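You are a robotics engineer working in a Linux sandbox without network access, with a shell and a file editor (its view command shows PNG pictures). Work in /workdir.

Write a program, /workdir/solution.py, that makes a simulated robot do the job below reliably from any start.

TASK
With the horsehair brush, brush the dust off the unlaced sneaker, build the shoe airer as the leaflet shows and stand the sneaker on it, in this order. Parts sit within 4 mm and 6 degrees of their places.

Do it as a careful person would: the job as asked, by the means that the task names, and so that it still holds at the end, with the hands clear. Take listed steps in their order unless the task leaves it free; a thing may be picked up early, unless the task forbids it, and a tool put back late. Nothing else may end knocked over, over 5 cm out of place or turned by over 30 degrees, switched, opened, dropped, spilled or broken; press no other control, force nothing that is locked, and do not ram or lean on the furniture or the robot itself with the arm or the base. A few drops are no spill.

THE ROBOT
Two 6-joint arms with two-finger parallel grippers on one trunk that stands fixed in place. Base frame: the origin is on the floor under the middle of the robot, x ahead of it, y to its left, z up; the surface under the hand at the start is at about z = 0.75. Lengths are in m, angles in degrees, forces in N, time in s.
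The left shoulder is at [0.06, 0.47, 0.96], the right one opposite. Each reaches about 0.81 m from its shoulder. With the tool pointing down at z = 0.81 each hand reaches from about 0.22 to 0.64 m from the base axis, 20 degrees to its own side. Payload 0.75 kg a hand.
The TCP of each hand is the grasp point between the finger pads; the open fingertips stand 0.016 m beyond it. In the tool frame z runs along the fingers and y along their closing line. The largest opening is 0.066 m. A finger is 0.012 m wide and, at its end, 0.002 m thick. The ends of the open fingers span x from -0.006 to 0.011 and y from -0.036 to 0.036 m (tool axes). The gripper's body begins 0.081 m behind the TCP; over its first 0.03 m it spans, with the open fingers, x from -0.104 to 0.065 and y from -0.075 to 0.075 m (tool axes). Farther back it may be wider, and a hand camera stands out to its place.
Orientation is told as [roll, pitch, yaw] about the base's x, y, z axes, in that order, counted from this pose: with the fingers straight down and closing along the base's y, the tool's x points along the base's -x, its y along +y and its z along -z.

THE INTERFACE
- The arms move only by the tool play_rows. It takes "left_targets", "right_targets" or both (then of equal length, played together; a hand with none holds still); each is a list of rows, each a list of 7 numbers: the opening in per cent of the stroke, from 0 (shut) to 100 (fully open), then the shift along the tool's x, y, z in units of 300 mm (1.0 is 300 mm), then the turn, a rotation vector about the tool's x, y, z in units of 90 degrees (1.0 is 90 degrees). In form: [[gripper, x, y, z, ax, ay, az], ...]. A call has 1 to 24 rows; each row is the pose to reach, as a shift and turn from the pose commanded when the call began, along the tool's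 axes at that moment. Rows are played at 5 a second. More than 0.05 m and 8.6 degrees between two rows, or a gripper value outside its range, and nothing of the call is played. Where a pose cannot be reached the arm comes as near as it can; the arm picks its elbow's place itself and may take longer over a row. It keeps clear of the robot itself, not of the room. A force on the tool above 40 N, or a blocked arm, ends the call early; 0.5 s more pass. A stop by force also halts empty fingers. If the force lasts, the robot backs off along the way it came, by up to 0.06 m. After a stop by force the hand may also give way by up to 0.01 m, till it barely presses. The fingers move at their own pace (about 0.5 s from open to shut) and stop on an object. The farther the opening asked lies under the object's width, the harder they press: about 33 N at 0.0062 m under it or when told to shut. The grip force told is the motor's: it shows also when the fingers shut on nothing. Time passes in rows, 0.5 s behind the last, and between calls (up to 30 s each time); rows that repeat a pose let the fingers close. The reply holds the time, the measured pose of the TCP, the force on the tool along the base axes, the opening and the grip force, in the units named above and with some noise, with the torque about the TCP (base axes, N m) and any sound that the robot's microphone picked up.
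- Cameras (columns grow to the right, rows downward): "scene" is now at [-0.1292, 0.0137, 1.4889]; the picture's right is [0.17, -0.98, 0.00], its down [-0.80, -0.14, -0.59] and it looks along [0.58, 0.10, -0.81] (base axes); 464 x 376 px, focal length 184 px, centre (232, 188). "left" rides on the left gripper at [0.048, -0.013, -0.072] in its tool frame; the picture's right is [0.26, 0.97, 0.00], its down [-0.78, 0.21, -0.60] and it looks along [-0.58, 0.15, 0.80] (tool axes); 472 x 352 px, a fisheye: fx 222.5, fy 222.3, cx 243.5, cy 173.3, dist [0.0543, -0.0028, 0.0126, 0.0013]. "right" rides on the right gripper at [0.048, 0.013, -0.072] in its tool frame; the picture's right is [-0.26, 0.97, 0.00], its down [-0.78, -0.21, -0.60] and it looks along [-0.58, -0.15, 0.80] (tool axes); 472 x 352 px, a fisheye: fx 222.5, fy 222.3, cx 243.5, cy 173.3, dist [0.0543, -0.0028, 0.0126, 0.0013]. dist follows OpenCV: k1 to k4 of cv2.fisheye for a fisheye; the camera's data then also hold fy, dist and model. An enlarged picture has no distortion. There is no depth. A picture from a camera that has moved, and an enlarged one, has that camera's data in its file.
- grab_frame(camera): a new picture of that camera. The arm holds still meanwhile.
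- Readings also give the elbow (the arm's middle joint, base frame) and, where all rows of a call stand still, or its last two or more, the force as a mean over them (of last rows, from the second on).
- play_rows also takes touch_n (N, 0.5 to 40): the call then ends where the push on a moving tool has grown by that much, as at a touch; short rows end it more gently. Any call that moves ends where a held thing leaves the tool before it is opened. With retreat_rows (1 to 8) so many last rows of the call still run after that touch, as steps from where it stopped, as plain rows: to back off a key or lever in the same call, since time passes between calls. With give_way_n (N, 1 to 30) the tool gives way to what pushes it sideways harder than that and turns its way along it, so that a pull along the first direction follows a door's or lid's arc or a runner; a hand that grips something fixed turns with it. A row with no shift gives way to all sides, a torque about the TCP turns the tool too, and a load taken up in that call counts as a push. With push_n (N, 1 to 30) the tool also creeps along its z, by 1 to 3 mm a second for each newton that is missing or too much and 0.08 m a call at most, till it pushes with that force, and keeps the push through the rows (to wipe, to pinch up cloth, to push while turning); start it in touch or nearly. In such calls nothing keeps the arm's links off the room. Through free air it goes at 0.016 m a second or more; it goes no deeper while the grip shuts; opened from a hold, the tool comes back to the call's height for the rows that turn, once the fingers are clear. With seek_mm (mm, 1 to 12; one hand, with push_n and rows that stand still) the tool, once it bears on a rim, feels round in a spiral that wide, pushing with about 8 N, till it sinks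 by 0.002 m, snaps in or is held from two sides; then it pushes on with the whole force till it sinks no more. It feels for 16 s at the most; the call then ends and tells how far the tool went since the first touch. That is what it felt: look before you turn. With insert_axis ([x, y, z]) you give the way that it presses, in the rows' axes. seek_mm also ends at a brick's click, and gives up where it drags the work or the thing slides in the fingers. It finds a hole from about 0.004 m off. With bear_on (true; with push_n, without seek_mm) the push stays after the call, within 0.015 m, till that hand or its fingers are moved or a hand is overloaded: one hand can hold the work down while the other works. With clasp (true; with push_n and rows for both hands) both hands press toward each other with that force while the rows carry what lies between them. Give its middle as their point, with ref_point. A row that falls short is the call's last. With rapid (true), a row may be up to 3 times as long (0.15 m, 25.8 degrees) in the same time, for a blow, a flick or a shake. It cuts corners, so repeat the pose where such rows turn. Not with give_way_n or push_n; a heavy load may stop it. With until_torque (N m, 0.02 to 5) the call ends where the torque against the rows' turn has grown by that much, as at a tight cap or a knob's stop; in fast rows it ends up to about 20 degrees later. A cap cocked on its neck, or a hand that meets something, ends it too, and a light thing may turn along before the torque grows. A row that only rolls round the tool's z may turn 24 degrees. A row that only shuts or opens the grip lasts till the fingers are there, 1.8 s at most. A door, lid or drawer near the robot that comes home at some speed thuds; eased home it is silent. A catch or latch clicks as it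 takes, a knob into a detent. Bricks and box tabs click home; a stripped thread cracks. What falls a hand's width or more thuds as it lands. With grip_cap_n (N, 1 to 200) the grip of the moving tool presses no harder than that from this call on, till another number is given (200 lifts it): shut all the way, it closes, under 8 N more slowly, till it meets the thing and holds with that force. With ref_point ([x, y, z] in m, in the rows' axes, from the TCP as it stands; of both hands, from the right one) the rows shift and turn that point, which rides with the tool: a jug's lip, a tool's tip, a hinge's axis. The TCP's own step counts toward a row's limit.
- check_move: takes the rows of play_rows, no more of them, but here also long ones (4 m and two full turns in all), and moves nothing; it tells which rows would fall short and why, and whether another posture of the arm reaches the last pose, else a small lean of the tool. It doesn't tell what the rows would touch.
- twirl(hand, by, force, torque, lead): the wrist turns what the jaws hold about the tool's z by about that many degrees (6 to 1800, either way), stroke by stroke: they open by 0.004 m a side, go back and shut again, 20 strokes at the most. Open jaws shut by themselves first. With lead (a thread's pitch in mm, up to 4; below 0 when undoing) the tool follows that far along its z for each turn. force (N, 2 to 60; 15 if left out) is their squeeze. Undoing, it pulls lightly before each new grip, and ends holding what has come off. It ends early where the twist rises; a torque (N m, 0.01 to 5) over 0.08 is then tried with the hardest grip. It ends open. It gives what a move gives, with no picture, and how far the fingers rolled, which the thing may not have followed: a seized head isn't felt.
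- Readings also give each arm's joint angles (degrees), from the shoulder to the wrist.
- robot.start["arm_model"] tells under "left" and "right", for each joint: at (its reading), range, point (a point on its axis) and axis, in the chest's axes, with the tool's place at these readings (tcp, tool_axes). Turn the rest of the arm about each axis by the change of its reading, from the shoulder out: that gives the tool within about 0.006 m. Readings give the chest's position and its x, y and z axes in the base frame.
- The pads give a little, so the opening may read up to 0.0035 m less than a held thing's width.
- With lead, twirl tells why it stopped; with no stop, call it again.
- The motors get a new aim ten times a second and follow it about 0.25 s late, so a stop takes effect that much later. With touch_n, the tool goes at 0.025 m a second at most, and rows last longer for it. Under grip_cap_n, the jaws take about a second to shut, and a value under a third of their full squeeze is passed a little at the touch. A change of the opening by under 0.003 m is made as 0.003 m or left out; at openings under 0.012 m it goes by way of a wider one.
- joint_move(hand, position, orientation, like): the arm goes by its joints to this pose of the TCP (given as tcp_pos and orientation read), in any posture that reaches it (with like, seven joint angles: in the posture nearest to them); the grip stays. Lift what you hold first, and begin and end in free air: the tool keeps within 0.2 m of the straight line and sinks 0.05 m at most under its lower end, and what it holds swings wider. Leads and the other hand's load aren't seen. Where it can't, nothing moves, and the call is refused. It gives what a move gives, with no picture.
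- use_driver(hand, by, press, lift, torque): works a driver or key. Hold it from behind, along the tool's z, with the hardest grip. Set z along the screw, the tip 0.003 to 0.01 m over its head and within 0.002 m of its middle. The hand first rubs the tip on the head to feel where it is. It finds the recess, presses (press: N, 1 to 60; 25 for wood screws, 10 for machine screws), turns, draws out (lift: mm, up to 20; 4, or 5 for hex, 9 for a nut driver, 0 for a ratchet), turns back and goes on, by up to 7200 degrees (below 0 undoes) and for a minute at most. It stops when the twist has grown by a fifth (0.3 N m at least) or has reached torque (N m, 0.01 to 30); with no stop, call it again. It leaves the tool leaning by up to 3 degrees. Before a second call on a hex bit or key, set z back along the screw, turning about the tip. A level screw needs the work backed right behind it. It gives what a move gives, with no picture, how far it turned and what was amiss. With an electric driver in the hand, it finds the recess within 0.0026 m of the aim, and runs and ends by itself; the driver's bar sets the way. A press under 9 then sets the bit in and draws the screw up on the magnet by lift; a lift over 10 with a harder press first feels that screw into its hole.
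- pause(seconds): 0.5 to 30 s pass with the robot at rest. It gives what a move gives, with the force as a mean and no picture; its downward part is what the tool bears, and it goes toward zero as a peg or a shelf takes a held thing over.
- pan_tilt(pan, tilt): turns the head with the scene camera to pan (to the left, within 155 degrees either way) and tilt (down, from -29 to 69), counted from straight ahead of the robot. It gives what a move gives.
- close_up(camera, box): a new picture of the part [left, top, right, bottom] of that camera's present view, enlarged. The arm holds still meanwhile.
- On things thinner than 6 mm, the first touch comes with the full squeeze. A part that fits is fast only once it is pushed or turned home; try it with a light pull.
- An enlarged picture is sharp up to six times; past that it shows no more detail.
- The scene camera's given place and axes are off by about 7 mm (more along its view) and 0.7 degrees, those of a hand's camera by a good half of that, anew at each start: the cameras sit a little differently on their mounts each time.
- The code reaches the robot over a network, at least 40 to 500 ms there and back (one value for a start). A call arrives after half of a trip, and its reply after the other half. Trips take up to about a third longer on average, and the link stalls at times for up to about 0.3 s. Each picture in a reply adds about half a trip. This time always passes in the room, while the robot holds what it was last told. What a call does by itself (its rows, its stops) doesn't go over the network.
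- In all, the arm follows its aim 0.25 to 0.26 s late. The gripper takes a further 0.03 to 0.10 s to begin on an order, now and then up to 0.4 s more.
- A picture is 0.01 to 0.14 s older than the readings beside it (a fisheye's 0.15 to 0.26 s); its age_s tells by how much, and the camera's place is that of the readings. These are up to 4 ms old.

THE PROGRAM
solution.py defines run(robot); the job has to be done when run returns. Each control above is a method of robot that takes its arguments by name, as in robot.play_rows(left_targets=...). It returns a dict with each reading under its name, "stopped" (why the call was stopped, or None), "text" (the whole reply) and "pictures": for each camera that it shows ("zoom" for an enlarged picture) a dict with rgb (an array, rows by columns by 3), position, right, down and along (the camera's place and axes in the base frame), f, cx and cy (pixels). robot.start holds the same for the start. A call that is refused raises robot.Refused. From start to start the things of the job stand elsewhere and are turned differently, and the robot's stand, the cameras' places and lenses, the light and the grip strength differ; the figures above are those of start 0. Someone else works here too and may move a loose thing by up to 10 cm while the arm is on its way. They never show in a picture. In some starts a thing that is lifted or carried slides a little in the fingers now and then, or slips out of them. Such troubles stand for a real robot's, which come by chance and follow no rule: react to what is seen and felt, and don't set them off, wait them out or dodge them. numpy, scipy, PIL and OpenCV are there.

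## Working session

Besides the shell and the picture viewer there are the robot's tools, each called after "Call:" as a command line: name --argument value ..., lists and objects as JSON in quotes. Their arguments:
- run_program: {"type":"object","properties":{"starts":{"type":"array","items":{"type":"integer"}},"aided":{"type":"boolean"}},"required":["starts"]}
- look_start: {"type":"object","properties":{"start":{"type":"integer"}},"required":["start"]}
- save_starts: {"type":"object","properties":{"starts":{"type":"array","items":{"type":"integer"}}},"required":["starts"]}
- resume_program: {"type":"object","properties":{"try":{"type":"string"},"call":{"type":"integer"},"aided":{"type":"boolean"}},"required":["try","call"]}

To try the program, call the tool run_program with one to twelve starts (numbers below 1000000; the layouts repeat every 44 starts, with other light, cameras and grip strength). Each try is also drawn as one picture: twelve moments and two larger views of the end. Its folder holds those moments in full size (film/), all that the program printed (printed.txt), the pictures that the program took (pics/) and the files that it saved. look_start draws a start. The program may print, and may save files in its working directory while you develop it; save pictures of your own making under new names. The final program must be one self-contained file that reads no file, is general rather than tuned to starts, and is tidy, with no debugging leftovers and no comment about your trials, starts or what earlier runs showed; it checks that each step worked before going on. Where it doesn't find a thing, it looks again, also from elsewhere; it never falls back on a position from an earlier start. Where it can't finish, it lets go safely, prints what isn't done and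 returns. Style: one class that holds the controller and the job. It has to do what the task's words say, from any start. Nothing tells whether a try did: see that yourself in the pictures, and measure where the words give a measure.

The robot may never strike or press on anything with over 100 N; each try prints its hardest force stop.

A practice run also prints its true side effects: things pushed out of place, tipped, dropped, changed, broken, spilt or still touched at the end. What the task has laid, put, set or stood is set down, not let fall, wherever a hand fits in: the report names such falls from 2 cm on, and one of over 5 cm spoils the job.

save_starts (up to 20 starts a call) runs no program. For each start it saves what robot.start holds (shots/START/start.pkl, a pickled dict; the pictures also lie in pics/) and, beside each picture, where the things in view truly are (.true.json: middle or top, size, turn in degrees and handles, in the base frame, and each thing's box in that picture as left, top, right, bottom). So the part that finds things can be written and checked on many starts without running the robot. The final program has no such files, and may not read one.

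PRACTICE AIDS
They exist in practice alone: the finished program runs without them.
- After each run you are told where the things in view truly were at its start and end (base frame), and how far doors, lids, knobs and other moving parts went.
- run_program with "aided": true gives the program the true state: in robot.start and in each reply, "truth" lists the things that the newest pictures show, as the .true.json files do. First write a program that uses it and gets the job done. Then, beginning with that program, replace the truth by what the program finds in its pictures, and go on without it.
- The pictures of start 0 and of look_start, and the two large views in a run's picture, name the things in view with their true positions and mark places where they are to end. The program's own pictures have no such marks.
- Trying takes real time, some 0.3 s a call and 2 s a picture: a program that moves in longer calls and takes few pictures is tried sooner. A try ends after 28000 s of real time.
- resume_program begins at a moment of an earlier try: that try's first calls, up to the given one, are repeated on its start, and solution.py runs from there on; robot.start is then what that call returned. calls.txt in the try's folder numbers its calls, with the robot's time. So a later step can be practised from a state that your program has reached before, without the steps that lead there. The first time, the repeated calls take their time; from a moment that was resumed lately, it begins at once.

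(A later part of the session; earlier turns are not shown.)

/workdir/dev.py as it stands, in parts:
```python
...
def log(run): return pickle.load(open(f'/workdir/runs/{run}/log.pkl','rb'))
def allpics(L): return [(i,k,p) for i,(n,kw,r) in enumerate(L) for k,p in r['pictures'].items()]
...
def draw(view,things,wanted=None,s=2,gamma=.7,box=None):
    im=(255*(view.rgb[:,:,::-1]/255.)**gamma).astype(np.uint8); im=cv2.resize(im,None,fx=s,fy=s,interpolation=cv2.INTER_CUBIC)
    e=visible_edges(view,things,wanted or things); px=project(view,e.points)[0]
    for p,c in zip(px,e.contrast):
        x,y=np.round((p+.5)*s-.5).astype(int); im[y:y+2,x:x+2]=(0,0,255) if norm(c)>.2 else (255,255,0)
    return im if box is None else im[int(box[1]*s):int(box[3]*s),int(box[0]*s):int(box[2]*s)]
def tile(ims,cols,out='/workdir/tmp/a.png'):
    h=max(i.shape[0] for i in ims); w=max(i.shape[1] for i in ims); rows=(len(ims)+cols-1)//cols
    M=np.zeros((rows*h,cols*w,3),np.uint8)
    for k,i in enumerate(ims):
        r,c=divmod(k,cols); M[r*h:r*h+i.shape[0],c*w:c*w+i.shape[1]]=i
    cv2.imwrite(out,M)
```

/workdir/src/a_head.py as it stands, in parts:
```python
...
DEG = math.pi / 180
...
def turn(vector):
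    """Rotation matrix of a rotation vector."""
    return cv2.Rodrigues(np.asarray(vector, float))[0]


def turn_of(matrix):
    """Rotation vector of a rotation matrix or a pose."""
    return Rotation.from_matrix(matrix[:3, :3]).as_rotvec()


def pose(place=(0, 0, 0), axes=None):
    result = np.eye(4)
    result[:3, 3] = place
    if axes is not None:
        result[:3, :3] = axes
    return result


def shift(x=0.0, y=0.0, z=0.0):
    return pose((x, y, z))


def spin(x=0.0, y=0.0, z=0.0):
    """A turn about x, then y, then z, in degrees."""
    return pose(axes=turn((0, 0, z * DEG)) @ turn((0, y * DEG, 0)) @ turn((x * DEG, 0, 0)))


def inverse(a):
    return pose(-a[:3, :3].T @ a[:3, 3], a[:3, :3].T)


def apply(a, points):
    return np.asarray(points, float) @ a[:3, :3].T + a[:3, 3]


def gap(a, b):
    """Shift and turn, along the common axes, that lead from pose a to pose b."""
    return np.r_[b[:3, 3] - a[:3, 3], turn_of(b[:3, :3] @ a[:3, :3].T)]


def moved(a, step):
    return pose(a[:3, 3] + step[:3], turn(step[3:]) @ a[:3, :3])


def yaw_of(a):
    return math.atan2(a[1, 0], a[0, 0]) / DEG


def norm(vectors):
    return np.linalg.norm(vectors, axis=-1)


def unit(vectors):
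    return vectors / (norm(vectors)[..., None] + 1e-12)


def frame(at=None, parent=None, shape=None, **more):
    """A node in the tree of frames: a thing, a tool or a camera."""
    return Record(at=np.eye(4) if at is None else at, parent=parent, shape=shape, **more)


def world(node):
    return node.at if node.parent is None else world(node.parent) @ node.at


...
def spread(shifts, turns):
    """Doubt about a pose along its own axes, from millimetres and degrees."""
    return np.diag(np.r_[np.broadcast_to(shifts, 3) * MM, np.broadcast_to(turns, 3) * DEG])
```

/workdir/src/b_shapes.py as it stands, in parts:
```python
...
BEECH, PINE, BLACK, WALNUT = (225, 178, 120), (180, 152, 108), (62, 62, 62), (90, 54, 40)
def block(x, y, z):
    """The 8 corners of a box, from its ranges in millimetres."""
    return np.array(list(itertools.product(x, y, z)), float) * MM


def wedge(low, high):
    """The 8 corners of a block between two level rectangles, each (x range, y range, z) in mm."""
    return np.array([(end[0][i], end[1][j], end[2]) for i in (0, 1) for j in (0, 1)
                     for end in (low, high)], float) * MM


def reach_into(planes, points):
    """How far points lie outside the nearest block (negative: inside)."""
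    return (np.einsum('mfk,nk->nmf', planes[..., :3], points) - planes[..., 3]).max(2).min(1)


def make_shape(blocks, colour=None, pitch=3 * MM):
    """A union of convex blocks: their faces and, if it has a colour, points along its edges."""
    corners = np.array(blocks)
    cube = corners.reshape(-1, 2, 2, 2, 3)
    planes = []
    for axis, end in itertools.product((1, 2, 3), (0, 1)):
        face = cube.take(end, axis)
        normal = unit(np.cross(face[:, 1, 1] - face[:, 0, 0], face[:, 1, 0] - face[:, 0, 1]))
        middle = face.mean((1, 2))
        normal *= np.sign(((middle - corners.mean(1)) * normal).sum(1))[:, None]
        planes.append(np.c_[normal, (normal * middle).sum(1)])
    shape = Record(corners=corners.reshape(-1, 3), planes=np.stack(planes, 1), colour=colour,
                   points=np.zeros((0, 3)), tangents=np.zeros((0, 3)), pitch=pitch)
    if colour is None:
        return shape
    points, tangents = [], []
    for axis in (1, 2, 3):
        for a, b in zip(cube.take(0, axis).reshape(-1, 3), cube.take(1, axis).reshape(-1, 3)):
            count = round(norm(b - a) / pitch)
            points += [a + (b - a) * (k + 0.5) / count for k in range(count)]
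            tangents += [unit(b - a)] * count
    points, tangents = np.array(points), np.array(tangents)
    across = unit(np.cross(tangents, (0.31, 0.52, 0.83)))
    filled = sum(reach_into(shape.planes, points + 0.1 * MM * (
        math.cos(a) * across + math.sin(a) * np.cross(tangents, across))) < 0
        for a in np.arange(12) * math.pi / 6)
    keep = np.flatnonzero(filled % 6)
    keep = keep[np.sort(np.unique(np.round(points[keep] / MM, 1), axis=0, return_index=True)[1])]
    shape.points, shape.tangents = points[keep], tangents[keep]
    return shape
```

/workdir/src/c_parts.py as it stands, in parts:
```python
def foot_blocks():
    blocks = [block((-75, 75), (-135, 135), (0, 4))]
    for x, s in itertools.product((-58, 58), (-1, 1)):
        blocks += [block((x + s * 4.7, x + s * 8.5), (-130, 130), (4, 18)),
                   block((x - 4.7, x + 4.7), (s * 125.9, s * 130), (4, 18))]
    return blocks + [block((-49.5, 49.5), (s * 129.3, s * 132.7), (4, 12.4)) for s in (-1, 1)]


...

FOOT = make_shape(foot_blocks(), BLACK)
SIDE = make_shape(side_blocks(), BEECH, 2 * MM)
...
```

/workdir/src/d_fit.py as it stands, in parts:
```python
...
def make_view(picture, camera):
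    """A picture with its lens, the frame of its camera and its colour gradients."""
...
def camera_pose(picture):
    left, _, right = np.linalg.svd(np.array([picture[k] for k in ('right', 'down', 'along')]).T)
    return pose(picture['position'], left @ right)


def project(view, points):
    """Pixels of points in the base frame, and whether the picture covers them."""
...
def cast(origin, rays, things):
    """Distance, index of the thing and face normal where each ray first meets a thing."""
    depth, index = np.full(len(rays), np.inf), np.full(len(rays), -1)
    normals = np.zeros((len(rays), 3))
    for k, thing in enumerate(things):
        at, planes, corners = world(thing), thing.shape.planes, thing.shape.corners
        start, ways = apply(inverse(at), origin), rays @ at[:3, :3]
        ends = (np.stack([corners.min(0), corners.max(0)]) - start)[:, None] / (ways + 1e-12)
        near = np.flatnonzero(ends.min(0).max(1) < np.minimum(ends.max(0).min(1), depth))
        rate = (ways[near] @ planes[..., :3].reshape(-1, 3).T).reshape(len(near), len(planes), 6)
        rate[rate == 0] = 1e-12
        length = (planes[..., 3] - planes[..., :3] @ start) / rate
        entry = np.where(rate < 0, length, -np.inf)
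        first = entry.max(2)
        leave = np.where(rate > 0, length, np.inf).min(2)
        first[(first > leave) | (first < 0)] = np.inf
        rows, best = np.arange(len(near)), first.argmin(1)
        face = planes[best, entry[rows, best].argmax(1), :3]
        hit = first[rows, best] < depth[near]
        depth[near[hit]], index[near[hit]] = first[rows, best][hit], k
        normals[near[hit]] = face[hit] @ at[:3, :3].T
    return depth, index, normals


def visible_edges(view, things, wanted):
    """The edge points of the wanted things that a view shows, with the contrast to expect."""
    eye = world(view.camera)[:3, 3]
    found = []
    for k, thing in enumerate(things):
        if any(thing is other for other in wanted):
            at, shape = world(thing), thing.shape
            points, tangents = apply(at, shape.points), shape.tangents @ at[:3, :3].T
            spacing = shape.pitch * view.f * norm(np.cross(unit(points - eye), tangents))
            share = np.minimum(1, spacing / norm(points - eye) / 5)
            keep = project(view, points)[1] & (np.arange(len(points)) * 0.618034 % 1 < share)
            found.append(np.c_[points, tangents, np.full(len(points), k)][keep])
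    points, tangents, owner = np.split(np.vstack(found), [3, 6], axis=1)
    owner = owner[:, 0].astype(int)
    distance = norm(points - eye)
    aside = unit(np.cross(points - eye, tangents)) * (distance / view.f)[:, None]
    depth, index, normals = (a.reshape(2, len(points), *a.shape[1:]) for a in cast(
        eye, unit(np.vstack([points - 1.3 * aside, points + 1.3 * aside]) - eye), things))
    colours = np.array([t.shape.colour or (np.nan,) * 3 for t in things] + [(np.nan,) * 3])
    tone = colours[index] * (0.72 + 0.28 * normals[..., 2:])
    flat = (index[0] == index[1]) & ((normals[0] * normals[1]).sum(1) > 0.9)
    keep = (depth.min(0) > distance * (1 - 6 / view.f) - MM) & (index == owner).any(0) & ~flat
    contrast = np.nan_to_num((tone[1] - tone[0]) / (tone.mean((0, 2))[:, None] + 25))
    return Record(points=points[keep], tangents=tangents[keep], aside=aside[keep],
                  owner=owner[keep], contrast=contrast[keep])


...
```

```bash
cd /workdir && cat > src/e_arm.py <<'EOF'
# ---------------------------------------------------------------- arms

JOINTS = [0, 1, 3, 4, 5, 6]  # the model's third joint is fixed
DOWN = spin(y=180)


def make_chain(start, name):
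    """An arm's joint axes in the base frame, from the robot's own description."""
    model = start['arm_model'][name]
    chest = pose(start['chest position'], np.array(start['chest axes']).T)
    rows = {key: np.array(model[key], float)[JOINTS] for key in ('at', 'range', 'point', 'axis')}
    tool = chest @ pose(model['tcp'], nearest_axes(model['tool_axes']))
    return Record(home=rows['at'] * DEG, limits=rows['range'] * DEG, tool=tool,
                  points=apply(chest, rows['point']), axes=unit(rows['axis'] @ chest[:3, :3].T))


def forward(chain, joints):
    """The tool's pose, its Jacobian and the places of the joints."""
    axes, place, points, ways = np.eye(3), np.zeros(3), [], []
    for point, axis, angle in zip(chain.points, chain.axes, joints - chain.home):
        points.append(axes @ point + place)
        ways.append(axes @ axis)
        axes = axes @ turn(axis * angle)
        place = points[-1] - axes @ point
    tool, points, ways = pose(place, axes) @ chain.tool, np.array(points), np.array(ways)
    return tool, np.vstack([np.cross(ways, tool[:3, 3] - points).T, ways.T]), points


def solve(model, target, joints):
    """Joint angles near the given ones at which a model of the arm meets the target, or None."""
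    for _ in range(25):
        tool, jacobian, _ = model(joints)
        error = gap(tool, target)
        if np.abs(error).max() < 2e-5:
            return joints
        step = np.linalg.solve(jacobian.T @ jacobian + 1e-5 * np.eye(6), jacobian.T @ error)
        joints = joints + step * min(1, 0.5 / np.abs(step).max())
    return None


EOF
python3 - <<'EOF'
import re
s=open('/workdir/src/a_head.py').read()
s=s.replace('''def yaw_of(a):''','''def nearest_axes(rows):
    """The rotation matrix nearest to three axes."""
    left, _, right = np.linalg.svd(np.array(rows, float).T)
    return left @ right


def yaw_of(a):''')
open('/workdir/src/a_head.py','w').write(s)
s=open('/workdir/src/d_fit.py').read()
s=s.replace('''    left, _, right = np.linalg.svd(np.array([picture[k] for k in ('right', 'down', 'along')]).T)
    return pose(picture['position'], left @ right)''','''    return pose(picture['position'], nearest_axes([picture[k] for k in ('right', 'down', 'along')]))''')
open('/workdir/src/d_fit.py','w').write(s)
EOF
cat > lag.py <<'EOF'
from dev import *
D=[]
for run in ['005_start2','007_start11','008_start0']:
    L=log(run); st=L[0][2]
    for h in ('left','right'):
        ch=make_chain(st,h); m=lambda q:forward(ch,q)
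        rd=lambda r:pose(r[h+'_tcp_pos'])@spin(*r[h+'_orientation'])@DOWN
        cmd=None; q=ch.home
        for n,kw,r in L[1:]:
            if n=='joint_move' and kw['hand']==h: cmd=pose(kw['position'])@spin(*kw['orientation'])@DOWN; prev=None
            elif n=='play_rows' and h+'_targets' in kw and cmd is not None:
                rows=np.array(kw[h+'_targets']); 
                if r['stopped'] or 'push_n' in kw: cmd=None; continue
                P=[cmd]+[cmd@pose(x[1:4]*.3,turn(x[4:]*90*DEG)) for x in rows]; cmd=P[-1]
                q0=np.array(r[h+'_joint angles'])[JOINTS]*DEG
                Q=[solve(m,p,q0) for p in P]
                if any(x is None for x in Q): cmd=None; continue
                Q=np.array(Q); qr=solve(m,rd(r),q0)
                # direction: backlash walk
                d=np.zeros(6)
                for a,b in zip(Q,Q[1:]): d=np.clip(d+(b-a)/(np.array([.4,1.2,.9,.5,.5,.5])*DEG),-1,1)
                T,J,pts=m(qr)
                lever=lambda j,p:np.cross(J[3:,j],p-pts[j])[2]
                D.append((run,h,(qr-Q[-1])/DEG,d,J[2],[lever(j,pts[2]) for j in range(6)],[lever(j,pts[4]) for j in range(6)],r[h+'_force'][2],qr/DEG))
for run in ['005_start2','007_start11','008_start0']:
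  for h in ('left','right'):
    E=[d for d in D if d[0]==run and d[1]==h and d[7]<8]
    if len(E)<6: continue
    print(run,h,len(E))
    for j in range(6):
        F=[e for e in E if abs(e[3][j])>.99]
        if len(F)<4: continue
        A=np.array([[1,e[3][j],e[4][j],e[4][j]*e[3][j]] for e in F]); y=np.array([e[2][j] for e in F])
        x=np.linalg.solve(A.T@A+np.diag([0,0,1e-3,1e-2])+1e-9*np.eye(4),A.T@y); print('  ',j,len(F),x,'rms',np.std(y-A@x).round(2),'lever',A[:,2].min().round(2),A[:,2].max().round(2))
EOF
python3 lag.py
```

```text
005_start2 left 75
008_start0 left 28
   0 13 [ 0.01 -0.12  0.    0.  ] rms 0.1 lever -0.0 -0.0
   1 17 [-0.37 -0.65 -3.25  0.3 ] rms 0.09 lever -0.46 -0.28
   2 7 [ 0.29 -0.34 -0.73  0.23] rms 0.17 lever -0.31 -0.24
   3 13 [ 0.04 -0.22 -2.18 -0.65] rms 0.1 lever -0.06 0.06
   4 21 [-0.13 -0.21  4.45  0.44] rms 0.13 lever -0.01 0.04
   5 13 [ 0.03 -0.15 -0.01  0.  ] rms 0.19 lever -0.0 0.0
```

```bash
cd /workdir && cat >> src/c_parts.py <<'EOF'
FINGERS = [make_shape([wedge(((-1.5, 9.2), (0.2 * s, 0.6 * s), 19),
                             ((-18.6, 18.8), (4.8 * s, 25 * s), -32))], (45, 45, 45), MM)
           for s in (1, -1)]
KNUCKLES = [make_shape([block((-30, 36), (0, 27 * s), (-82, -32))]) for s in (1, -1)]
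PALM = make_shape([block((-35, 38), (-75, 75), (-112, -81)),
                   block((-104, -35), (-25, 25), (-135, -81)),
                   block((-32, 32), (-30, 30), (-225, -112))])


EOF
cat > t1.py <<'EOF'
from dev import *
L=log('008_start0'); ims=[]
P=[(i,k,p) for i,k,p in allpics(L) if k=='zoom']
for i,k,p in P:
    r=[x[2] for x in L[:i] if 'left_tcp_pos' in x[2]][-1]
    tool=frame(pose(r['left_tcp_pos'])@spin(*r['left_orientation'])@DOWN); v=make_view(p,frame(camera_pose(p)))
    A=[frame(shift(0,s*.033,0),tool,f) for s,f in zip((1,-1),FINGERS)]
    B=[block((-35, 38), (-75, 75), (-112, -81)),block((-104, -35), (-25, 25), (-135, -81)),block((-32, 32), (-30, 30), (-225, -112)),block((38,65),(-25,0),(-90,-62)),block((-30,36),(33,60),(-82,-32)),block((-30,36),(-33,-60),(-82,-32))]
    A.append(frame(None,tool,make_shape(B,(40,40,40),2*MM)))
    ims.append(draw(v,A,s=2,gamma=.5,box=(110,60,360,290)))
tile(ims,4)
EOF
python3 t1.py
```

```text
(no output)
```

View /workdir/tmp/a.png

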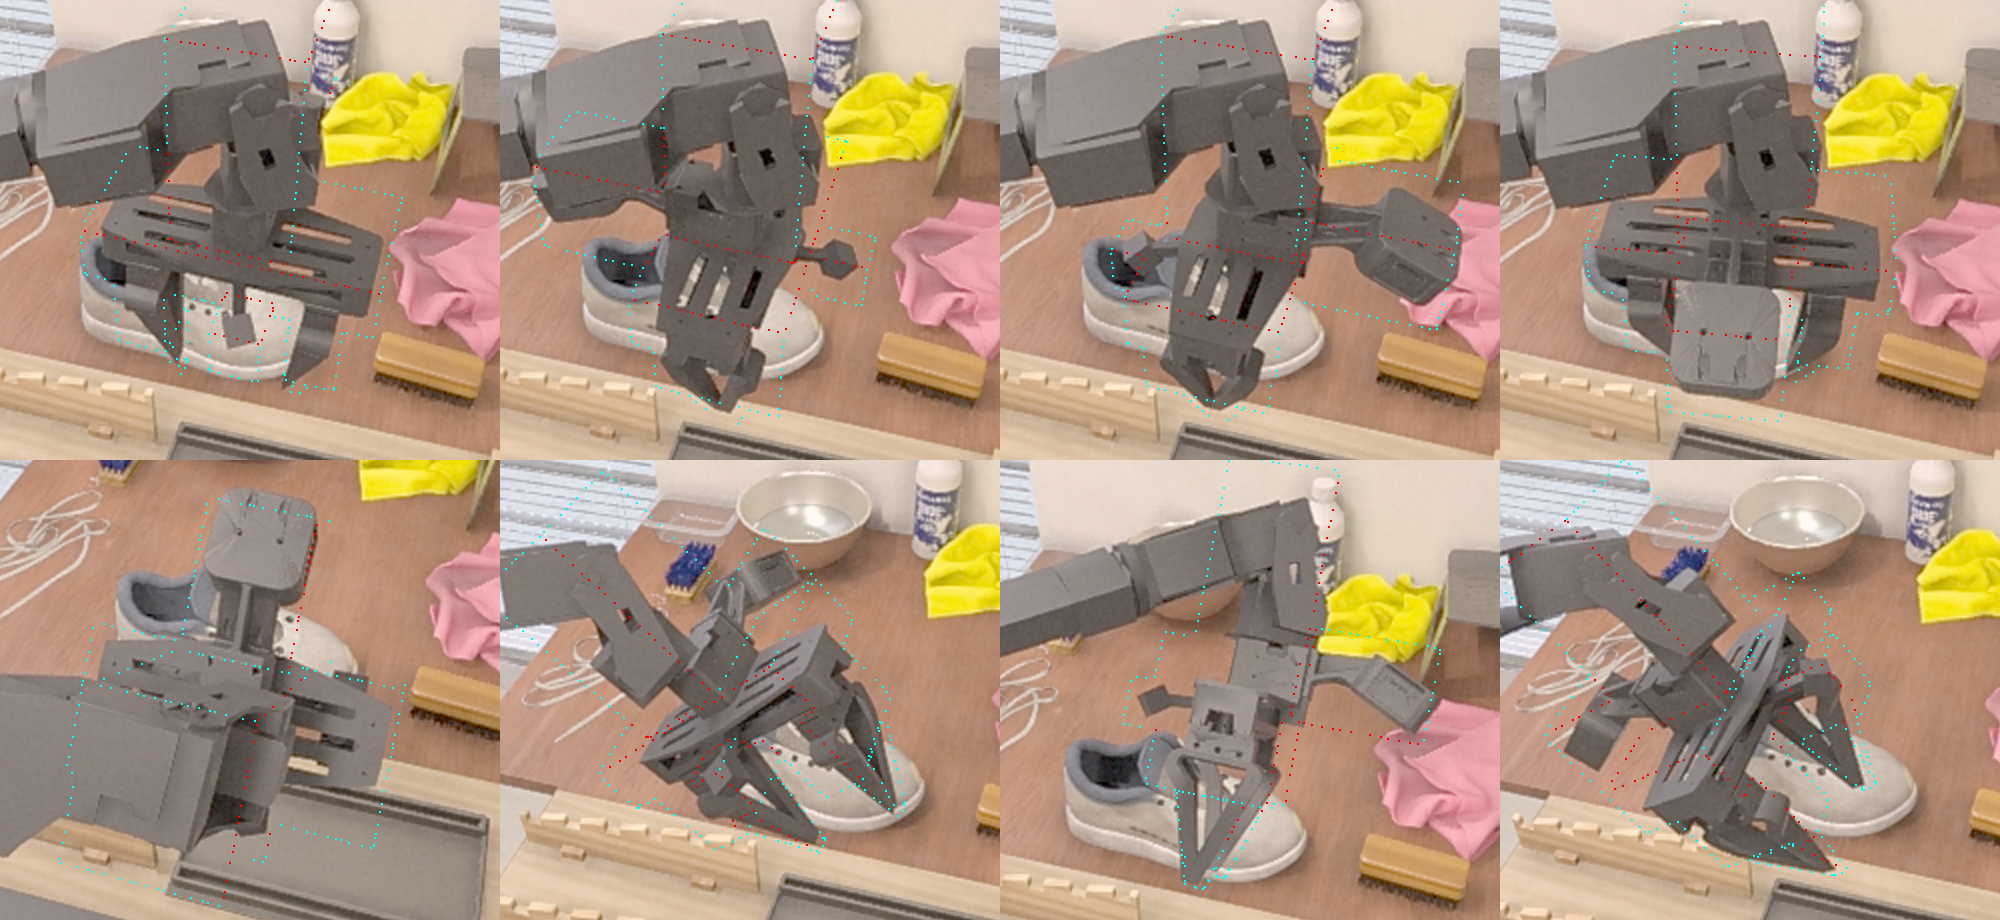

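```bash
cd /workdir && python3 - <<'EOF'
s=open('src/b_shapes.py').read()
a=s.index('def make_shape'); b=s.index('def foot_blocks') if 'def foot_blocks' in s else len(s)
print(b==len(s))
s=s.replace('''    """A union of convex blocks: their faces and, if it has a colour, points along its edges."""''','''    """A union of convex blocks: their faces, and points along its edges."""''')
s=s.replace('''    shape = Record(corners=corners.reshape(-1, 3), planes=np.stack(planes, 1), colour=colour,
                   points=np.zeros((0, 3)), tangents=np.zeros((0, 3)), pitch=pitch)
    if colour is None:
        return shape
    points, tangents = [], []
''','''    planes, points, tangents = np.stack(planes, 1), [], []
''')
s=s.replace('reach_into(shape.planes, points','reach_into(planes, points')
s=s.replace('''    shape.points, shape.tangents = points[keep], tangents[keep]
    return shape
''','''    corners = corners.reshape(-1, 3)
    return Record(planes=planes, points=points[keep], tangents=tangents[keep], pitch=pitch,
                  bounds=np.stack([corners.min(0), corners.max(0)]), colour=colour)


def distance(a, b, enough):
    """How far two things are apart (negative: they overlap), but no more than is enough."""
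    for one, other in ((a, b), (b, a)):
        points = apply(inverse(world(one)) @ world(other), other.shape.points)
        low, high = one.shape.bounds
        near = points[((points > low - abs(enough)) & (points < high + abs(enough))).all(1)]
        if len(near):
            enough = min(enough, reach_into(one.shape.planes, near).min())
    return enough
''')
s=s.replace("def make_shape(blocks, colour=None, pitch=3 * MM):","def make_shape(blocks, colour=None, pitch=8 * MM):")
open('src/b_shapes.py','w').write(s)
s=open('src/d_fit.py').read()
s=s.replace("at, planes, corners = world(thing), thing.shape.planes, thing.shape.corners","at, planes = world(thing), thing.shape.planes")
s=s.replace("(np.stack([corners.min(0), corners.max(0)]) - start)","(thing.shape.bounds - start)")
s=s.replace("    distance = norm(points - eye)\n","    away = norm(points - eye)\n").replace("(distance / view.f)","(away / view.f)").replace("> distance * (1","> away * (1")
open('src/d_fit.py','w').write(s)
s=open('src/c_parts.py').read()
s=s[:s.index('FINGERS =')]
s=s.replace("FOOT = make_shape(foot_blocks(), BLACK)","FOOT = make_shape(foot_blocks(), BLACK, 3 * MM)")
s+='''TABLE = make_shape([block((-200, 1200), (-1000, 1000), (700, 750))], (150, 92, 66), 0.2)

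FINGERS = [make_shape([wedge(((-1.5, 9.2), (0.2 * s, 0.6 * s), 19),
                             ((-18.6, 18.8), (4.8 * s, 25 * s), -32))], (45, 45, 45), 1.5 * MM)
           for s in (1, -1)]
KNUCKLES = [make_shape([block((-28, 32), (0, 27 * s), (-82, -32))]) for s in (1, -1)]
PALM = make_shape([block((-30, 30), (-75, 75), (-112, -74)),
                   block((-104, -30), (-25, 25), (-135, -83)),
                   block((-32, 32), (-32, 32), (-225, -112))])
CAMERA_POD = make_shape([block((30, 65), (-24, 24), (-92, -66))])
FOREARM = make_shape([block((-20, 130), (-40, 40), (-35, 35)),
                      block((130, 330), (-25, 25), (-25, 25))], pitch=20 * MM)


'''
open('src/c_parts.py','w').write(s)
EOF
cat > t1.py <<'EOF'
from dev import *
L=log('006_start0')
for i,k,p in allpics(L)[3:7]: print(k,{a:b for a,b in p.items() if a!='rgb'}); print([x for x in L[i][2] if x!='pictures'])
L=log('007_start11')
for i,k,p in allpics(L)[4:6]: print(k,{a:b for a,b in p.items() if a!='rgb'}); print([x for x in L[i][2] if x!='pictures'])
EOF
python3 t1.py
```

```text
True
scene {'position': array([-0.13,  0.  ,  1.49]), 'right': array([ 0., -1.,  0.]), 'down': array([-0.82, -0.  , -0.57]), 'along': array([ 0.57,  0.  , -0.82]), 'f': 184.3, 'cx': 232.0, 'cy': 188.0, 'age_s': 0.029}
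['stopped', 'text', 'taken', 'truth']
zoom {'position': array([-0.13,  0.  ,  1.49]), 'right': array([ 0., -1.,  0.]), 'down': array([-0.82, -0.  , -0.57]), 'along': array([ 0.57,  0.  , -0.82]), 'f': 342.0, 'cx': 264.3, 'cy': 193.5, 'age_s': 0.048}
['stopped', 'text', '1.86 times; it has an f, cx and cy of its own', 'truth']
zoom {'position': array([-0.13,  0.  ,  1.49]), 'right': array([ 0., -1.,  0.]), 'down': array([-0.82, -0.  , -0.57]), 'along': array([ 0.57,  0.  , -0.82]), 'f': 1096.2, 'cx': 340.9, 'cy': 121.7, 'age_s': 0.035}
['stopped', 'text', '5.95 times; it has an f, cx and cy of its own', 'truth']
zoom {'position': array([-0.13,  0.  ,  1.49]), 'right': array([ 0., -1.,  0.]), 'down': array([-0.82, -0.  , -0.57]), 'along': array([ 0.57,  0.  , -0.82]), 'f': 1096.2, 'cx': 706.1, 'cy': 135.9, 'age_s': 0.054}
['stopped', 'text', '5.95 times; it has an f, cx and cy of its own', 'truth']
left {'position': array([0.22, 0.29, 0.91]), 'right': array([-0.25,  0.97, -0.03]), 'down': array([0.76, 0.22, 0.61]), 'along': array([ 0.6 ,  0.13, -0.79]), 'f': 222.5, 'cx': 243.5, 'cy': 173.3, 'fy': 222.3, 'dist': array([ 0.05, -0.  ,  0.01,  0.  ]), 'model': 'fisheye', 'age_s': 0.225}
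['stopped', 'text', 'taken', 'truth']
zoom {'position': array([0.22, 0.29, 0.91]), 'right': array([-0.25,  0.97, -0.03]), 'down': array([0.76, 0.22, 0.61]), 'along': array([ 0.6 ,  0.13, -0.79]), 'f': 756.8, 'cx': 50.5, 'cy': 447.4, 'age_s': 0.244}
['stopped', 'text', '3.40 times; it has an f, cx and cy of its own', 'truth']
```

```bash
cd /workdir && cat > src/e_arm.py <<'EOF'
# ---------------------------------------------------------------- arms

JOINTS = [0, 1, 3, 4, 5, 6]  # the model's third joint is fixed
DOWN = spin(y=180)
STROKE = 66 * MM
REACH = 0.597  # shoulder to wrist, short of a straight elbow
FRICTION = np.array([0.15, 0.65, 0.4, 0.2, 0.2, 0.2]) * DEG  # how far a joint trails its aim
SAG = np.array([0, 3.2, 1.0, 0, 0, 0]) * DEG  # per metre of lever
# What the readings may be off by: joint offsets, bending per metre of lever, a part that changes
# with the posture, and the place of the base.
ERRORS = np.r_[np.array([1, 1, 1, 2, 2, 2]) * DEG, [1.5 * DEG] * 6,
               [1.2 * MM] * 3, [0.35 * DEG] * 3, [8 * MM] * 3]
PASSING = slice(12, 18)


def reading(reply, name):
    return pose(reply[name + '_tcp_pos']) @ spin(*reply[name + '_orientation']) @ DOWN


def make_arm(start, name):
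    """An arm's joint axes from the robot's own description, its body and its state."""
    model = start['arm_model'][name]
    chest = pose(start['chest position'], np.array(start['chest axes']).T)
    rows = {key: np.array(model[key], float)[JOINTS] for key in ('at', 'range', 'point', 'axis')}
    tool, home = frame(reading(start, name)), rows['at'] * DEG
    mount = inverse(tool.at) @ camera_pose(start['pictures'][name])
    arm = Record(name=name, home=home, limits=rows['range'] * DEG,
                 home_tool=chest @ pose(model['tcp'], nearest_axes(model['tool_axes'])),
                 points=apply(chest, rows['point']), axes=unit(rows['axis'] @ chest[:3, :3].T),
                 tool=tool, mount=mount, camera=frame(mount, tool), pod=frame(None, tool, CAMERA_POD),
                 fingers=[frame(None, tool, shape) for shape in FINGERS], forearm=frame(shape=FOREARM),
                 joints=home, aim=home, trail=np.zeros(6), friction=FRICTION.copy(),
                 errors=np.zeros(len(ERRORS)), doubt=np.diag(ERRORS ** 2),
                 opening=STROKE, width=STROKE, held=None)
    arm.body = arm.fingers + [frame(None, *pair) for pair in zip(arm.fingers, KNUCKLES)]
    arm.body += [frame(None, tool, PALM), arm.forearm]
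    return arm


def forward(arm, joints):
    """The tool's pose as the motors tell it, its Jacobian and the places of the joints."""
    axes, place, points, ways = np.eye(3), np.zeros(3), [], []
    for point, axis, angle in zip(arm.points, arm.axes, joints - arm.home):
        points.append(axes @ point + place)
        ways.append(axes @ axis)
        axes = axes @ turn(axis * angle)
        place = points[-1] - axes @ point
    tool, points, ways = pose(place, axes) @ arm.home_tool, np.array(points), np.array(ways)
    return tool, np.vstack([np.cross(ways, tool[:3, 3] - points).T, ways.T]), points


def error_rates(jacobian):
    """How the tool's pose changes with each of the ERRORS."""
    return np.hstack([jacobian, jacobian * jacobian[2], np.eye(6), np.eye(6, 3)])


def true_forward(arm, joints):
    """The same with the errors that the pictures have shown."""
    tool, jacobian, points = forward(arm, joints + arm.errors[:6])
    return moved(tool, error_rates(jacobian)[:, 6:] @ arm.errors[6:]), jacobian, points


def solve(model, arm, target, joints):
    """Joint angles near the given ones at which a model of the arm meets the target, or None."""
    for _ in range(20):
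        tool, jacobian, _ = model(arm, joints)
        error = gap(tool, target)
        if np.abs(error).max() < 2e-5:
            return joints
        step = np.linalg.solve(jacobian.T @ jacobian + 1e-6 * np.eye(6), jacobian.T @ error)
        joints = joints + step * min(1, 0.5 / np.abs(step).max())
    return None


def wrist_of(arm, tool):
    """Where the wrist is, seen from the shoulder."""
    return apply(tool @ inverse(arm.home_tool), arm.points[4]) - arm.points[1]


def stretch(arm, tool):
    """How far the wrist is from the shoulder; the readings' errors shift it a little."""
    return norm(wrist_of(arm, tool) - arm.errors[-3:])


def joints_for(arm, target):
    """The elbow-up posture for a pose of the tool, or None if it is out of reach."""
    if not 0.2 < stretch(arm, target) < REACH + 3 * MM:
        return None
    joints = arm.home.copy()
    then, now = (complex(*wrist_of(arm, tool)[:2]) for tool in (arm.home_tool, target))
    joints[0] += np.angle(now / then) * arm.axes[0, 2]
    tool, jacobian, _ = forward(arm, joints)
    joints[5] += turn_of(target @ inverse(tool)) @ jacobian[3:, 5]
    joints = solve(true_forward, arm, target, joints)
    if joints is None:
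        return None
    joints = (joints + math.pi) % math.tau - math.pi
    inside = np.minimum(joints - arm.limits[:, 0], arm.limits[:, 1] - joints).min() > 5 * DEG
    return joints if inside and joints[4] > 12 * DEG else None


def drawn_in(arm, target):
    """The pose moved level toward the shoulder, as far as it lies out of reach."""
    wrist = wrist_of(arm, target) - arm.errors[-3:]
    excess = norm(wrist[:2]) - math.sqrt(max(REACH ** 2 - wrist[2] ** 2, 0.05))
    return shift(*-max(excess, 0) * unit(wrist[:2])) @ target


def path_through(arm, joints, corners, pace):
    """Postures, a row apart, along straight lines through poses; None if one is out of reach."""
    path = [joints]
    for corner in corners:
        first, last = path[-1], joints_for(arm, corner)
        if last is None:
            return None
        start = true_forward(arm, first)[0]
        step, swing = gap(start, corner), np.abs(last - first).max()
        count = math.ceil(max(norm(step[:3]) / pace, norm(step[3:]) / 0.08, swing / 0.08, 1))
        for share in np.arange(1, count) / count:
            target, guess = moved(start, step * share), first + (last - first) * share
            if swing > math.pi / 2:
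                target[:3, :3] = true_forward(arm, guess)[0][:3, :3]
            path.append(solve(true_forward, arm, drawn_in(arm, target), guess))
            if path[-1] is None or np.abs(path[-1] - path[-2]).max() > 0.3:
                return None
        path.append(last)
    return path[1:]


def set_body(arm, joints, width):
    """Put the arm's frames in a posture."""
    arm.tool.at, jacobian, points = true_forward(arm, joints)
    for finger, side in zip(arm.fingers, (1, -1)):
        finger.at = shift(y=side * width / 2)
    back, across = unit(points[2] - points[4]), jacobian[3:, 2]
    arm.forearm.at = pose(points[4], nearest_axes([back, across, np.cross(back, across)]))


def set_joints(arm, told):
    """Follow a reading of the tool's pose; what was learned about the last posture fades."""
    joints = solve(forward, arm, told, arm.joints)
    keep = np.ones(len(ERRORS))
    keep[PASSING] = math.exp(-norm(joints - arm.joints) / 0.6 - 0.01)
    arm.errors *= keep
    arm.doubt = arm.doubt * np.outer(keep, keep) + np.diag(ERRORS ** 2 * (1 - keep ** 2))
    arm.joints = joints
    set_body(arm, joints, arm.width)


def tool_rates(arm):
    """The error rates along the tool's own axes."""
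    tool, jacobian, _ = true_forward(arm, arm.joints)
    return np.kron(np.eye(2), tool[:3, :3].T) @ error_rates(jacobian)


def learn(arm, doubt_left):
    """Kalman update of the arm's errors, after a fit has moved its tool frame."""
    step = gap(np.eye(4), inverse(true_forward(arm, arm.joints)[0]) @ arm.tool.at)
    rates = tool_rates(arm)
    before = rates @ arm.doubt @ rates.T
    gain = arm.doubt @ rates.T @ np.linalg.inv(before)
    arm.errors += gain @ step
    arm.doubt -= gain @ (before - doubt_left) @ gain.T


def lead(arm, joints, trail):
    """How far the motors' aim has to be ahead of the joints, for friction and weight."""
    return arm.friction * trail + SAG * forward(arm, joints)[1][2]


class Trouble(Exception):
    """A step has not worked."""


EOF
cat > src/g_control.py <<'EOF'
class ShoeCare:
    """The controller and the job."""

    def __init__(self, robot):
        self.robot = robot
        self.arms = [make_arm(robot.start, name) for name in ('left', 'right')]
        self.head = frame()
        self.things = [frame(shape=TABLE)]
        self.read(robot.start)

    # ------------------------------------------------------------ moving

    def read(self, reply):
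        for arm in self.arms:
            arm.width = reply[arm.name + '_gripper_width']
            arm.force = np.array(reply[arm.name + '_force'])
            arm.joints, before = np.array(reply[arm.name + '_joint angles'])[JOINTS] * DEG, arm.joints
            if norm(arm.joints - before) < 1:
                arm.joints = before
            set_joints(arm, reading(reply, arm.name))

    def swing(self, arm, place, yaw):
        """Go by the joints to a pose in free air, which also sets the motors' aim afresh."""
        before = arm.joints
        self.read(self.robot.joint_move(hand=arm.name, position=list(place), orientation=[0, 0, yaw]))
        arm.aim = solve(forward, arm, pose(place) @ spin(z=yaw) @ DOWN, arm.joints)
        arm.trail = np.sign(arm.joints - before)

    def drive(self, arm, path, rest=0, **options):
        """Play postures as rows, each with its lead. Tells whether the arm went all the way."""
        start, old_trail = arm.joints, arm.trail
        bias = arm.aim - start - lead(arm, start, old_trail)
        place, trail, aims = start, old_trail, []
        for joints in path:
            moves = np.abs(joints - place) > 0.04 * DEG
            place, trail = np.where(moves, joints, place), np.where(moves, np.sign(joints - place), trail)
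            if not aims and np.abs(trail - old_trail).max() > 1:
                aims.append(start + bias + lead(arm, start, trail))
            aims.append(place + bias + lead(arm, place, trail))
        if not self.play(arm, aims + aims[-1:] * rest, **options):
            arm.trail = np.sign(arm.joints - start)
            return False
        if not options and norm(place - start) < 0.05 and arm.held is None:
            change = trail - old_trail
            arm.friction = np.clip(arm.friction - 0.25 * (arm.joints - place) * change / 2,
                                   0.4 * FRICTION, 1.8 * FRICTION)
        stuck = (place != start) & (np.abs(arm.joints - start) < 0.03 * DEG)
        arm.trail = np.where(stuck, 0.7 * trail, trail)
        return True

    def play(self, arm, aims, **options):
        """Send the motors' aims as rows, and keep track of what is commanded."""
        for first in range(0, len(aims), 24):
            part, start = aims[first:first + 24], arm.joints
            back = inverse(forward(arm, arm.aim)[0])
            steps = [gap(np.eye(4), back @ forward(arm, aim)[0]) for aim in part]
            rows = [[100 * arm.opening / STROKE, *step[:3] / 0.3, *step[3:] / (90 * DEG)]
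                    for step in steps]
            reply = self.robot.play_rows(**{arm.name + '_targets': np.array(rows).tolist()}, **options)
            self.read(reply)
            if reply['stopped']:
                self.stopped = reply['stopped']
                arm.aim = arm.joints + lead(arm, arm.joints, np.sign(arm.joints - start))
                return False
            arm.aim = part[-1]
        return True

    def go(self, arm, *corners, pace=25 * MM, **options):
        """Take the tool along straight lines through poses."""
        path = path_through(arm, arm.joints, corners, pace)
        if path is None:
            raise Trouble('a pose is out of reach')
        return self.drive(arm, path, **options)

    def settle(self, arm, target, tolerance=0.5 * MM):
        """Servo the tool onto a pose, in free air."""
        for _ in range(8):
            error = gap(arm.tool.at, target)
            if max(norm(error[:3]), 0.1 * norm(error[3:])) < tolerance:
                break
            self.go(arm, target, pace=10 * MM)

    def grip(self, arm, opening, rows=3):
        arm.opening = opening
        self.play(arm, [arm.aim] * rows)

EOF
cat > src/h_see.py <<'EOF'
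    # ------------------------------------------------------------ looking

    def hand_view(self, arm):
        picture = self.robot.grab_frame(camera=arm.name)['pictures'][arm.name]
        set_joints(arm, camera_pose(picture) @ inverse(arm.mount))
        return make_view(picture, arm.camera)

    def head_view(self, points):
        """The scene camera's enlarged picture of some points."""
        pixels = project(self.overview, points)[0]
        size = np.array(self.overview.rgb.shape[1::-1])
        half = size * np.clip((np.ptp(pixels, axis=0) / size).max(), 1 / 6, 0.99) / 2
        middle = np.clip((pixels.min(0) + pixels.max(0)) / 2, half, size - half)
        reply = self.robot.close_up(camera='scene', box=np.r_[middle - half, middle + half].tolist())
        return make_view(reply['pictures']['zoom'], self.head)

    def in_sight(self):
        return self.things + [part for arm in self.arms for part in arm.body]

    def measure(self, views, wanted, loose=(), arm=None, tries=24, least=0.5):
        """Fit the loose things, and the arm's tool, to the views. Nothing changes unless the
        first of the wanted things is found."""
        free = list(loose)
        if arm:
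            rates = tool_rates(arm)
            free.append((arm.tool, np.linalg.cholesky(rates @ arm.doubt @ rates.T)))
        homes = [node.at for node, _ in free]
        result = fit(views, self.in_sight(), wanted, free, tries)
        result.good = result.found[0] >= least and result.count[0] >= 12
        if not result.good:
            for (node, _), home in zip(free, homes):
                node.at = home
        elif arm:
            learn(arm, result.doubt[-1])
        return result

    def calibrate_camera(self, arm):
        """Find how the hand's camera sits on its mount, from the fingers at two openings."""
        views, fingers = [], []
        for opening in (STROKE / 3, STROKE):
            self.grip(arm, opening, 5)
            views.append(self.hand_view(arm))
            views[-1].camera = frame(None, arm.camera)
        return views

EOF
cat > mk.sh <<'EOF'
#!/bin/bash
# mk.sh [exp]  -> solution.py ; with an experiment file the dev wrapper is appended
cd /workdir
if [ -n "$1" ]; then cat src/[a-y]_*.py wrap.py $1 > solution.py; else cat src/[a-z]_*.py > solution.py; fi
python3 -m py_compile solution.py && wc -l solution.py
EOF
chmod +x mk.sh
cat > wrap.py <<'EOF'


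# ======== dev wrapper
import pickle, traceback, time as _time
np.set_printoptions(precision=2,suppress=True,linewidth=200)
def mmdeg(g): return np.r_[g[:3]/MM,g[3:]/DEG].round(2)
class Spy:
    def __init__(s,robot): s._r=robot; s.start=robot.start; s.Refused=robot.Refused; s.log=[('start',{},robot.start)]; s.n=0
    def __getattr__(s,name):
        def f(**kw):
            r=getattr(s._r,name)(**kw); s.log.append((name,kw,r)); s.n+=1
            if r.get('stopped'): print('  #%d STOP'%s.n,r['stopped'][:150])
            return r
        return f
def truth(r):
    T={}
    for x in r.get('truth') or []: T.setdefault(x['name'],[]).append(x)
    return T
def draw(view,things,wanted=None,s=2,gamma=.7):
    im=(255*(view.rgb[:,:,::-1]/255.)**gamma).astype(np.uint8); im=cv2.resize(im,None,fx=s,fy=s,interpolation=cv2.INTER_CUBIC)
    e=visible_edges(view,things,wanted or things)
    if len(e.points):
      for p,c in zip(project(view,e.points)[0],e.contrast):
        x,y=np.round((p+.5)*s-.5).astype(int); im[y:y+2,x:x+2]=(0,0,255) if norm(c)>.2 else (255,255,0)
    return im
class Dev(ShoeCare):
    def measure(self,views,wanted,loose=(),arm=None,**kw):
        t0=_time.process_time(); before=[n.at.copy() for n,_ in loose]; tb=arm.tool.at.copy() if arm else None
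        r=super().measure(views,wanted,loose,arm,**kw); n=self.robot.n
        print('  #%d measure'%n,[getattr(w,'name','') for w in wanted][:4],'OK' if r.good else 'BAD','found',np.round(r.found,2)[:5],r.count[:5],'tool',mmdeg(gap(tb,arm.tool.at)) if arm else '',[ (getattr(x,'name',''),mmdeg(gap(b,x.at)).round(1).tolist()) for b,(x,_) in zip(before,loose)][:3],'%.1fs'%(_time.process_time()-t0))
        ims=[draw(v,self.in_sight(),wanted) for v in views]; h=max(i.shape[0] for i in ims)
        cv2.imwrite('m%04d_%d.jpg'%(n,getattr(self,'_k',0)),np.hstack([np.pad(i,((0,h-i.shape[0]),(0,0),(0,0))) for i in ims]),[1,85]); self._k=getattr(self,'_k',0)+1
        return r
def run(robot):
    spy=Spy(robot)
    try: experiment(Dev(spy),truth(robot.start))
    except Exception: traceback.print_exc(); print(traceback.format_exc())
    finally: pickle.dump(spy.log,open('log.pkl','wb'))
EOF
cat > e1.py <<'EOF'
def experiment(s,T):
    L,R=s.arms; rng=np.random.default_rng(1)
    s.go(R,shift(z=1.13-R.tool.at[2,3])@R.tool.at); s.swing(R,(.33,-.55,1.13),-40); s.swing(L,(.28,.66,1.08),40)
    s.read(s.robot.pan_tilt(pan=0,tilt=55)); p=s.robot.grab_frame(camera='scene')['pictures']['scene']; s.head.at=camera_pose(p); s.overview=make_view(p,s.head)
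    f=T['airer foot'][0]['centre']; B=frame(shift(f[0],f[1],.756),None,BOARD,name='board'); F=frame(B.at.copy(),None,FOOT,name='foot')
    C=frame(None,B,CLEATS,name='cleats'); S=[frame(B.at@shift(x,.275),None,SIDE,name='side') for x in (-.05,.05)]
    s.things+=[B,F,C]+S
    V=[s.head_view(apply(B.at,[(-.13,y-.16,0),(.13,y+.16,.05),(.13,y-.16,.05),(-.13,y+.16,0)])) for y in (.28,0,-.28)]
    s.measure(V,[F,B,C]+S,[(s.head,spread([5,5,8],.5))]+[(x,spread([1,2,0],[0,0,.3])) for x in S],tries=64)
    for arm in s.arms:
        V=[]
        for o in (STROKE/3,STROKE):
            s.grip(arm,o,5); v=s.hand_view(arm)
            s.measure([v],arm.fingers,[(arm.camera,spread([2.2,2.2,4],.3))],tries=64)
            print(arm.name,mmdeg(gap(arm.mount,arm.camera.at))); arm.camera.at=arm.mount
        s.measure([v],arm.fingers,[(arm.camera,spread([2.2,2.2,4],.3))],tries=64)
    for arm,sg in ((L,1),(R,-1)):
        n=0
        s.go(arm,shift(.3,sg*.25,1.0)@DOWN)
        while n<8:
            t=shift(f[0]+rng.uniform(-.06,.05),f[1]+rng.uniform(-.15,.15),rng.uniform(.86,.92))@spin(z=rng.choice([0,0,-90,90])+rng.uniform(-5,5))@spin(y=-rng.uniform(0,25))@DOWN
            if joints_for(arm,t) is None: continue
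            n+=1; s.go(arm,t); print(arm.name,'arrive',mmdeg(gap(t,arm.tool.at)),'stretch',round(stretch(arm,t),3))
            s.measure([s.hand_view(arm)],[F,B]+S,arm=arm,tries=64)
            for rep in range(2):
                for k in range(8):
                    e=gap(arm.tool.at,t)
                    if max(norm(e[:3]),.1*norm(e[3:]))<.5*MM: break
                    s.go(arm,t,pace=10*MM); print('     servo',mmdeg(gap(t,arm.tool.at)))
                t=shift(z=-.012)@t
                s.go(arm,t,pace=4*MM); print('   down',mmdeg(gap(t,arm.tool.at)))
                if n%3: break
            s.measure([s.hand_view(arm)],[F,B]+S,arm=arm)
        print('friction',arm.friction/DEG,'errors',arm.errors[:12]/DEG,arm.errors[-3:]/MM)
        s.go(arm,shift(.3,sg*.25,1.0)@DOWN); s.swing(arm,(.3,sg*.6,1.1),sg*40)
EOF
./mk.sh e1.py
```

```text
771 solution.py
```

Call:
run_program --starts '[0]' --aided true

```text
start 0: the program ran to its end; ended at 296 s after 239 calls; force stops 0; side effects: none; picture: runs/009_start0/film.png
truly, at the start (base frame, m): horsehair brush middle [0.508, -0.012, 0.771], turned -95.0 degrees; unlaced sneaker middle [0.512, 0.236, 0.814], turned -89.0 degrees; notched airer side middle [0.265, 0.36, 0.794], turned -90.0 degrees; notched airer side middle [0.365, 0.36, 0.794], turned -90.0 degrees; heel stop middle [0.392, -0.296, 0.777], turned -89.0 degrees; airer slat middle [0.315, -0.257, 0.763], turned -90.0 degrees; airer slat middle [0.416, -0.153, 0.763], turned 174.0 degrees; airer slat middle [0.303, -0.199, 0.763], turned -75.0 degrees; airer slat middle [0.315, -0.128, 0.763], turned -90.0 degrees; airer slat middle [0.315, -0.085, 0.763], turned -90.0 degrees; airer foot middle [0.315, 0.085, 0.765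], turned -90.0 degrees; airer parts board middle [0.315, 0.085, 0.759], turned -90.0 degrees; shoe stacker middle [0.591, -0.195, 0.824], turned -92.0 degrees; laced sneaker middle [0.582, -0.193, 0.805], turned 6.0 degrees; tin lid middle [0.53, -0.385, 0.767], turned -80.0 degrees; small spray bottle trigger middle [0.475, -0.515, 0.93], turned to -0.0 degrees (shut 0.0, open 20.0)
truly, at the end (base frame, m): horsehair brush middle [0.508, -0.012, 0.771], turned -95.0 degrees; unlaced sneaker middle [0.512, 0.236, 0.814], turned -89.0 degrees; notched airer side middle [0.265, 0.36, 0.794], turned -90.0 degrees; notched airer side middle [0.365, 0.36, 0.794], turned -90.0 degrees; heel stop middle [0.392, -0.296, 0.777], turned -89.0 degrees; airer slat middle [0.315, -0.257, 0.763], turned -90.0 degrees; airer slat middle [0.416, -0.153, 0.763], turned 174.0 degrees; airer slat middle [0.303, -0.199, 0.763], turned -75.0 degrees; airer slat middle [0.315, -0.128, 0.763], turned -90.0 degrees; airer slat middle [0.315, -0.085, 0.763], turned -90.0 degrees; leaflet middle [0.312, -0.58, 0.883], turned -94.0 degrees; small spray bottle middle [0.505, -0.51, 0.862], turned 10.0 degrees; shoe dryer switch middle [0.599, -0.685, 0.845], turned to -8.0 degrees (shut -8.0, open 8.0); tin lid middle [0.53, -0.385, 0.767], turned -80.0 degrees
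truly, parts that move: small spray bottle trigger turns from 0 (shut) to 20 (open) degrees: -0 at the start, -0 to -0 on the way, -0 at the end; shoe dryer switch turns from -8 (shut) to 8 (open) degrees: -8 at the start, -8 to -8 on the way, -8 at the end
0.58 -0.62  0.37  0.17 -0.05 -0.  ]
     servo [-1.51 -1.98  0.25 -0.43 -0.03  0.32]
     servo [ 0.33 -0.11 -0.91  0.04 -0.16 -0.35]
   down [ 0.69  1.14  2.18  0.17  0.14 -0.19]
     servo [-0.06 -0.46 -1.42 -0.    0.06  0.26]
     servo [-0.91  0.95  0.12  0.07 -0.24  0.16]
     servo [ 0.72  0.68  1.74  0.28 -0.15  0.  ]
     servo [ 0.11 -0.86 -1.57 -0.14  0.24 -0.39]
     servo [-0.29 -0.6  -0.67 -0.21 -0.03  0.34]
     servo [-1.3   1.35  1.62  0.06  0.04 -0.14]
     servo [ 1.21 -1.31 -1.29 -0.03 -0.05 -0.19]
     servo [-0.79 -1.15  0.34 -0.2   0.35  0.17]
   down [ 0.78  0.6   2.28 -0.13 -0.44  0.15]
  #212 measure ['foot', 'board', 'side', 'side'] OK found [0.88 0.9  0.89 0.7 ] [397, 88, 35, 43] tool [ 0.36  0.71  0.88  0.23 -0.    0.05] [] 0.1s
right arrive [-0.66 -0.14 -2.32 -0.35  0.17 -0.07] stretch 0.531
  #215 measure ['foot', 'board', 'side', 'side'] OK found [0.92 0.93 0.   0.  ] [448, 60, 0, 1] tool [-0.5   0.66  0.94 -0.12  0.26  0.29] [] 0.1s
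     servo [ 1.13  0.21 -0.08  0.36  0.13 -0.17]
     servo [ 0.78  0.37  0.04  0.07  0.15 -0.15]
     servo [-0.17  0.81  0.11 -0.03 -0.05  0.12]
     servo [-0.36 -0.93  1.17 -0.14 -0.16  0.08]
     servo [-0.17 -0.6   0.84  0.16  0.02 -0.04]
     servo [ 1.01  0.2  -0.08  0.16  0.02 -0.05]
     servo [ 0.91  0.87  0.31  0.15 -0.09 -0.15]
     servo [-0.42 -1.45 -0.83 -0.42  0.04 -0.02]
   down [-2.17  0.33 -2.   -0.34 -0.04  0.33]
  #225 measure ['foot', 'board', 'side', 'side'] OK found [0.94 0.92 0.   0.  ] [475, 62, 0, 0] tool [-0.02 -0.26  2.09 -0.29 -0.05  0.03] [] 0.1s
right arrive [ 2.55 -0.59  3.42  0.25 -0.18 -0.21] stretch 0.57
  #227 measure ['foot', 'board', 'side', 'side'] OK found [0.88 0.91 0.88 0.75] [281, 98, 51, 68] tool [ 0.93  0.38 -2.06  0.04 -0.29 -0.61] [] 0.1s
     servo [-0.47  1.44  0.57  0.13 -0.08  0.04]
     servo [ 0.5  -0.06 -1.83 -0.16 -0.18  0.12]
     servo [-0.05 -0.66  2.15  0.03  0.01 -0.01]
     servo [ 0.77  1.64  2.17  0.41 -0.1  -0.44]
     servo [-0.61 -1.65 -2.98 -0.47  0.28  0.2 ]
     servo [ 0.34  1.02  3.79  0.45 -0.38  0.2 ]
     servo [-0.01 -0.6  -0.9  -0.29 -0.03 -0.17]
     servo [-1.14 -0.66 -2.28 -0.18  0.27  0.01]
   down [0.98 0.84 3.24 0.27 0.01 0.61]
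  #237 measure ['foot', 'board', 'side', 'side'] OK found [0.92 0.93 0.92 0.72] [272, 91, 53, 69] tool [-0.45  0.51 -0.27  0.26  0.21  0.28] [] 0.1s
friction [0.17 0.82 0.35 0.19 0.08 0.11] errors [-0.32  0.09 -0.7   1.92  3.74 -1.99  0.    0.5  -0.51  0.82  3.27 -0.  ] [11.46 -1.86  1.74]
```

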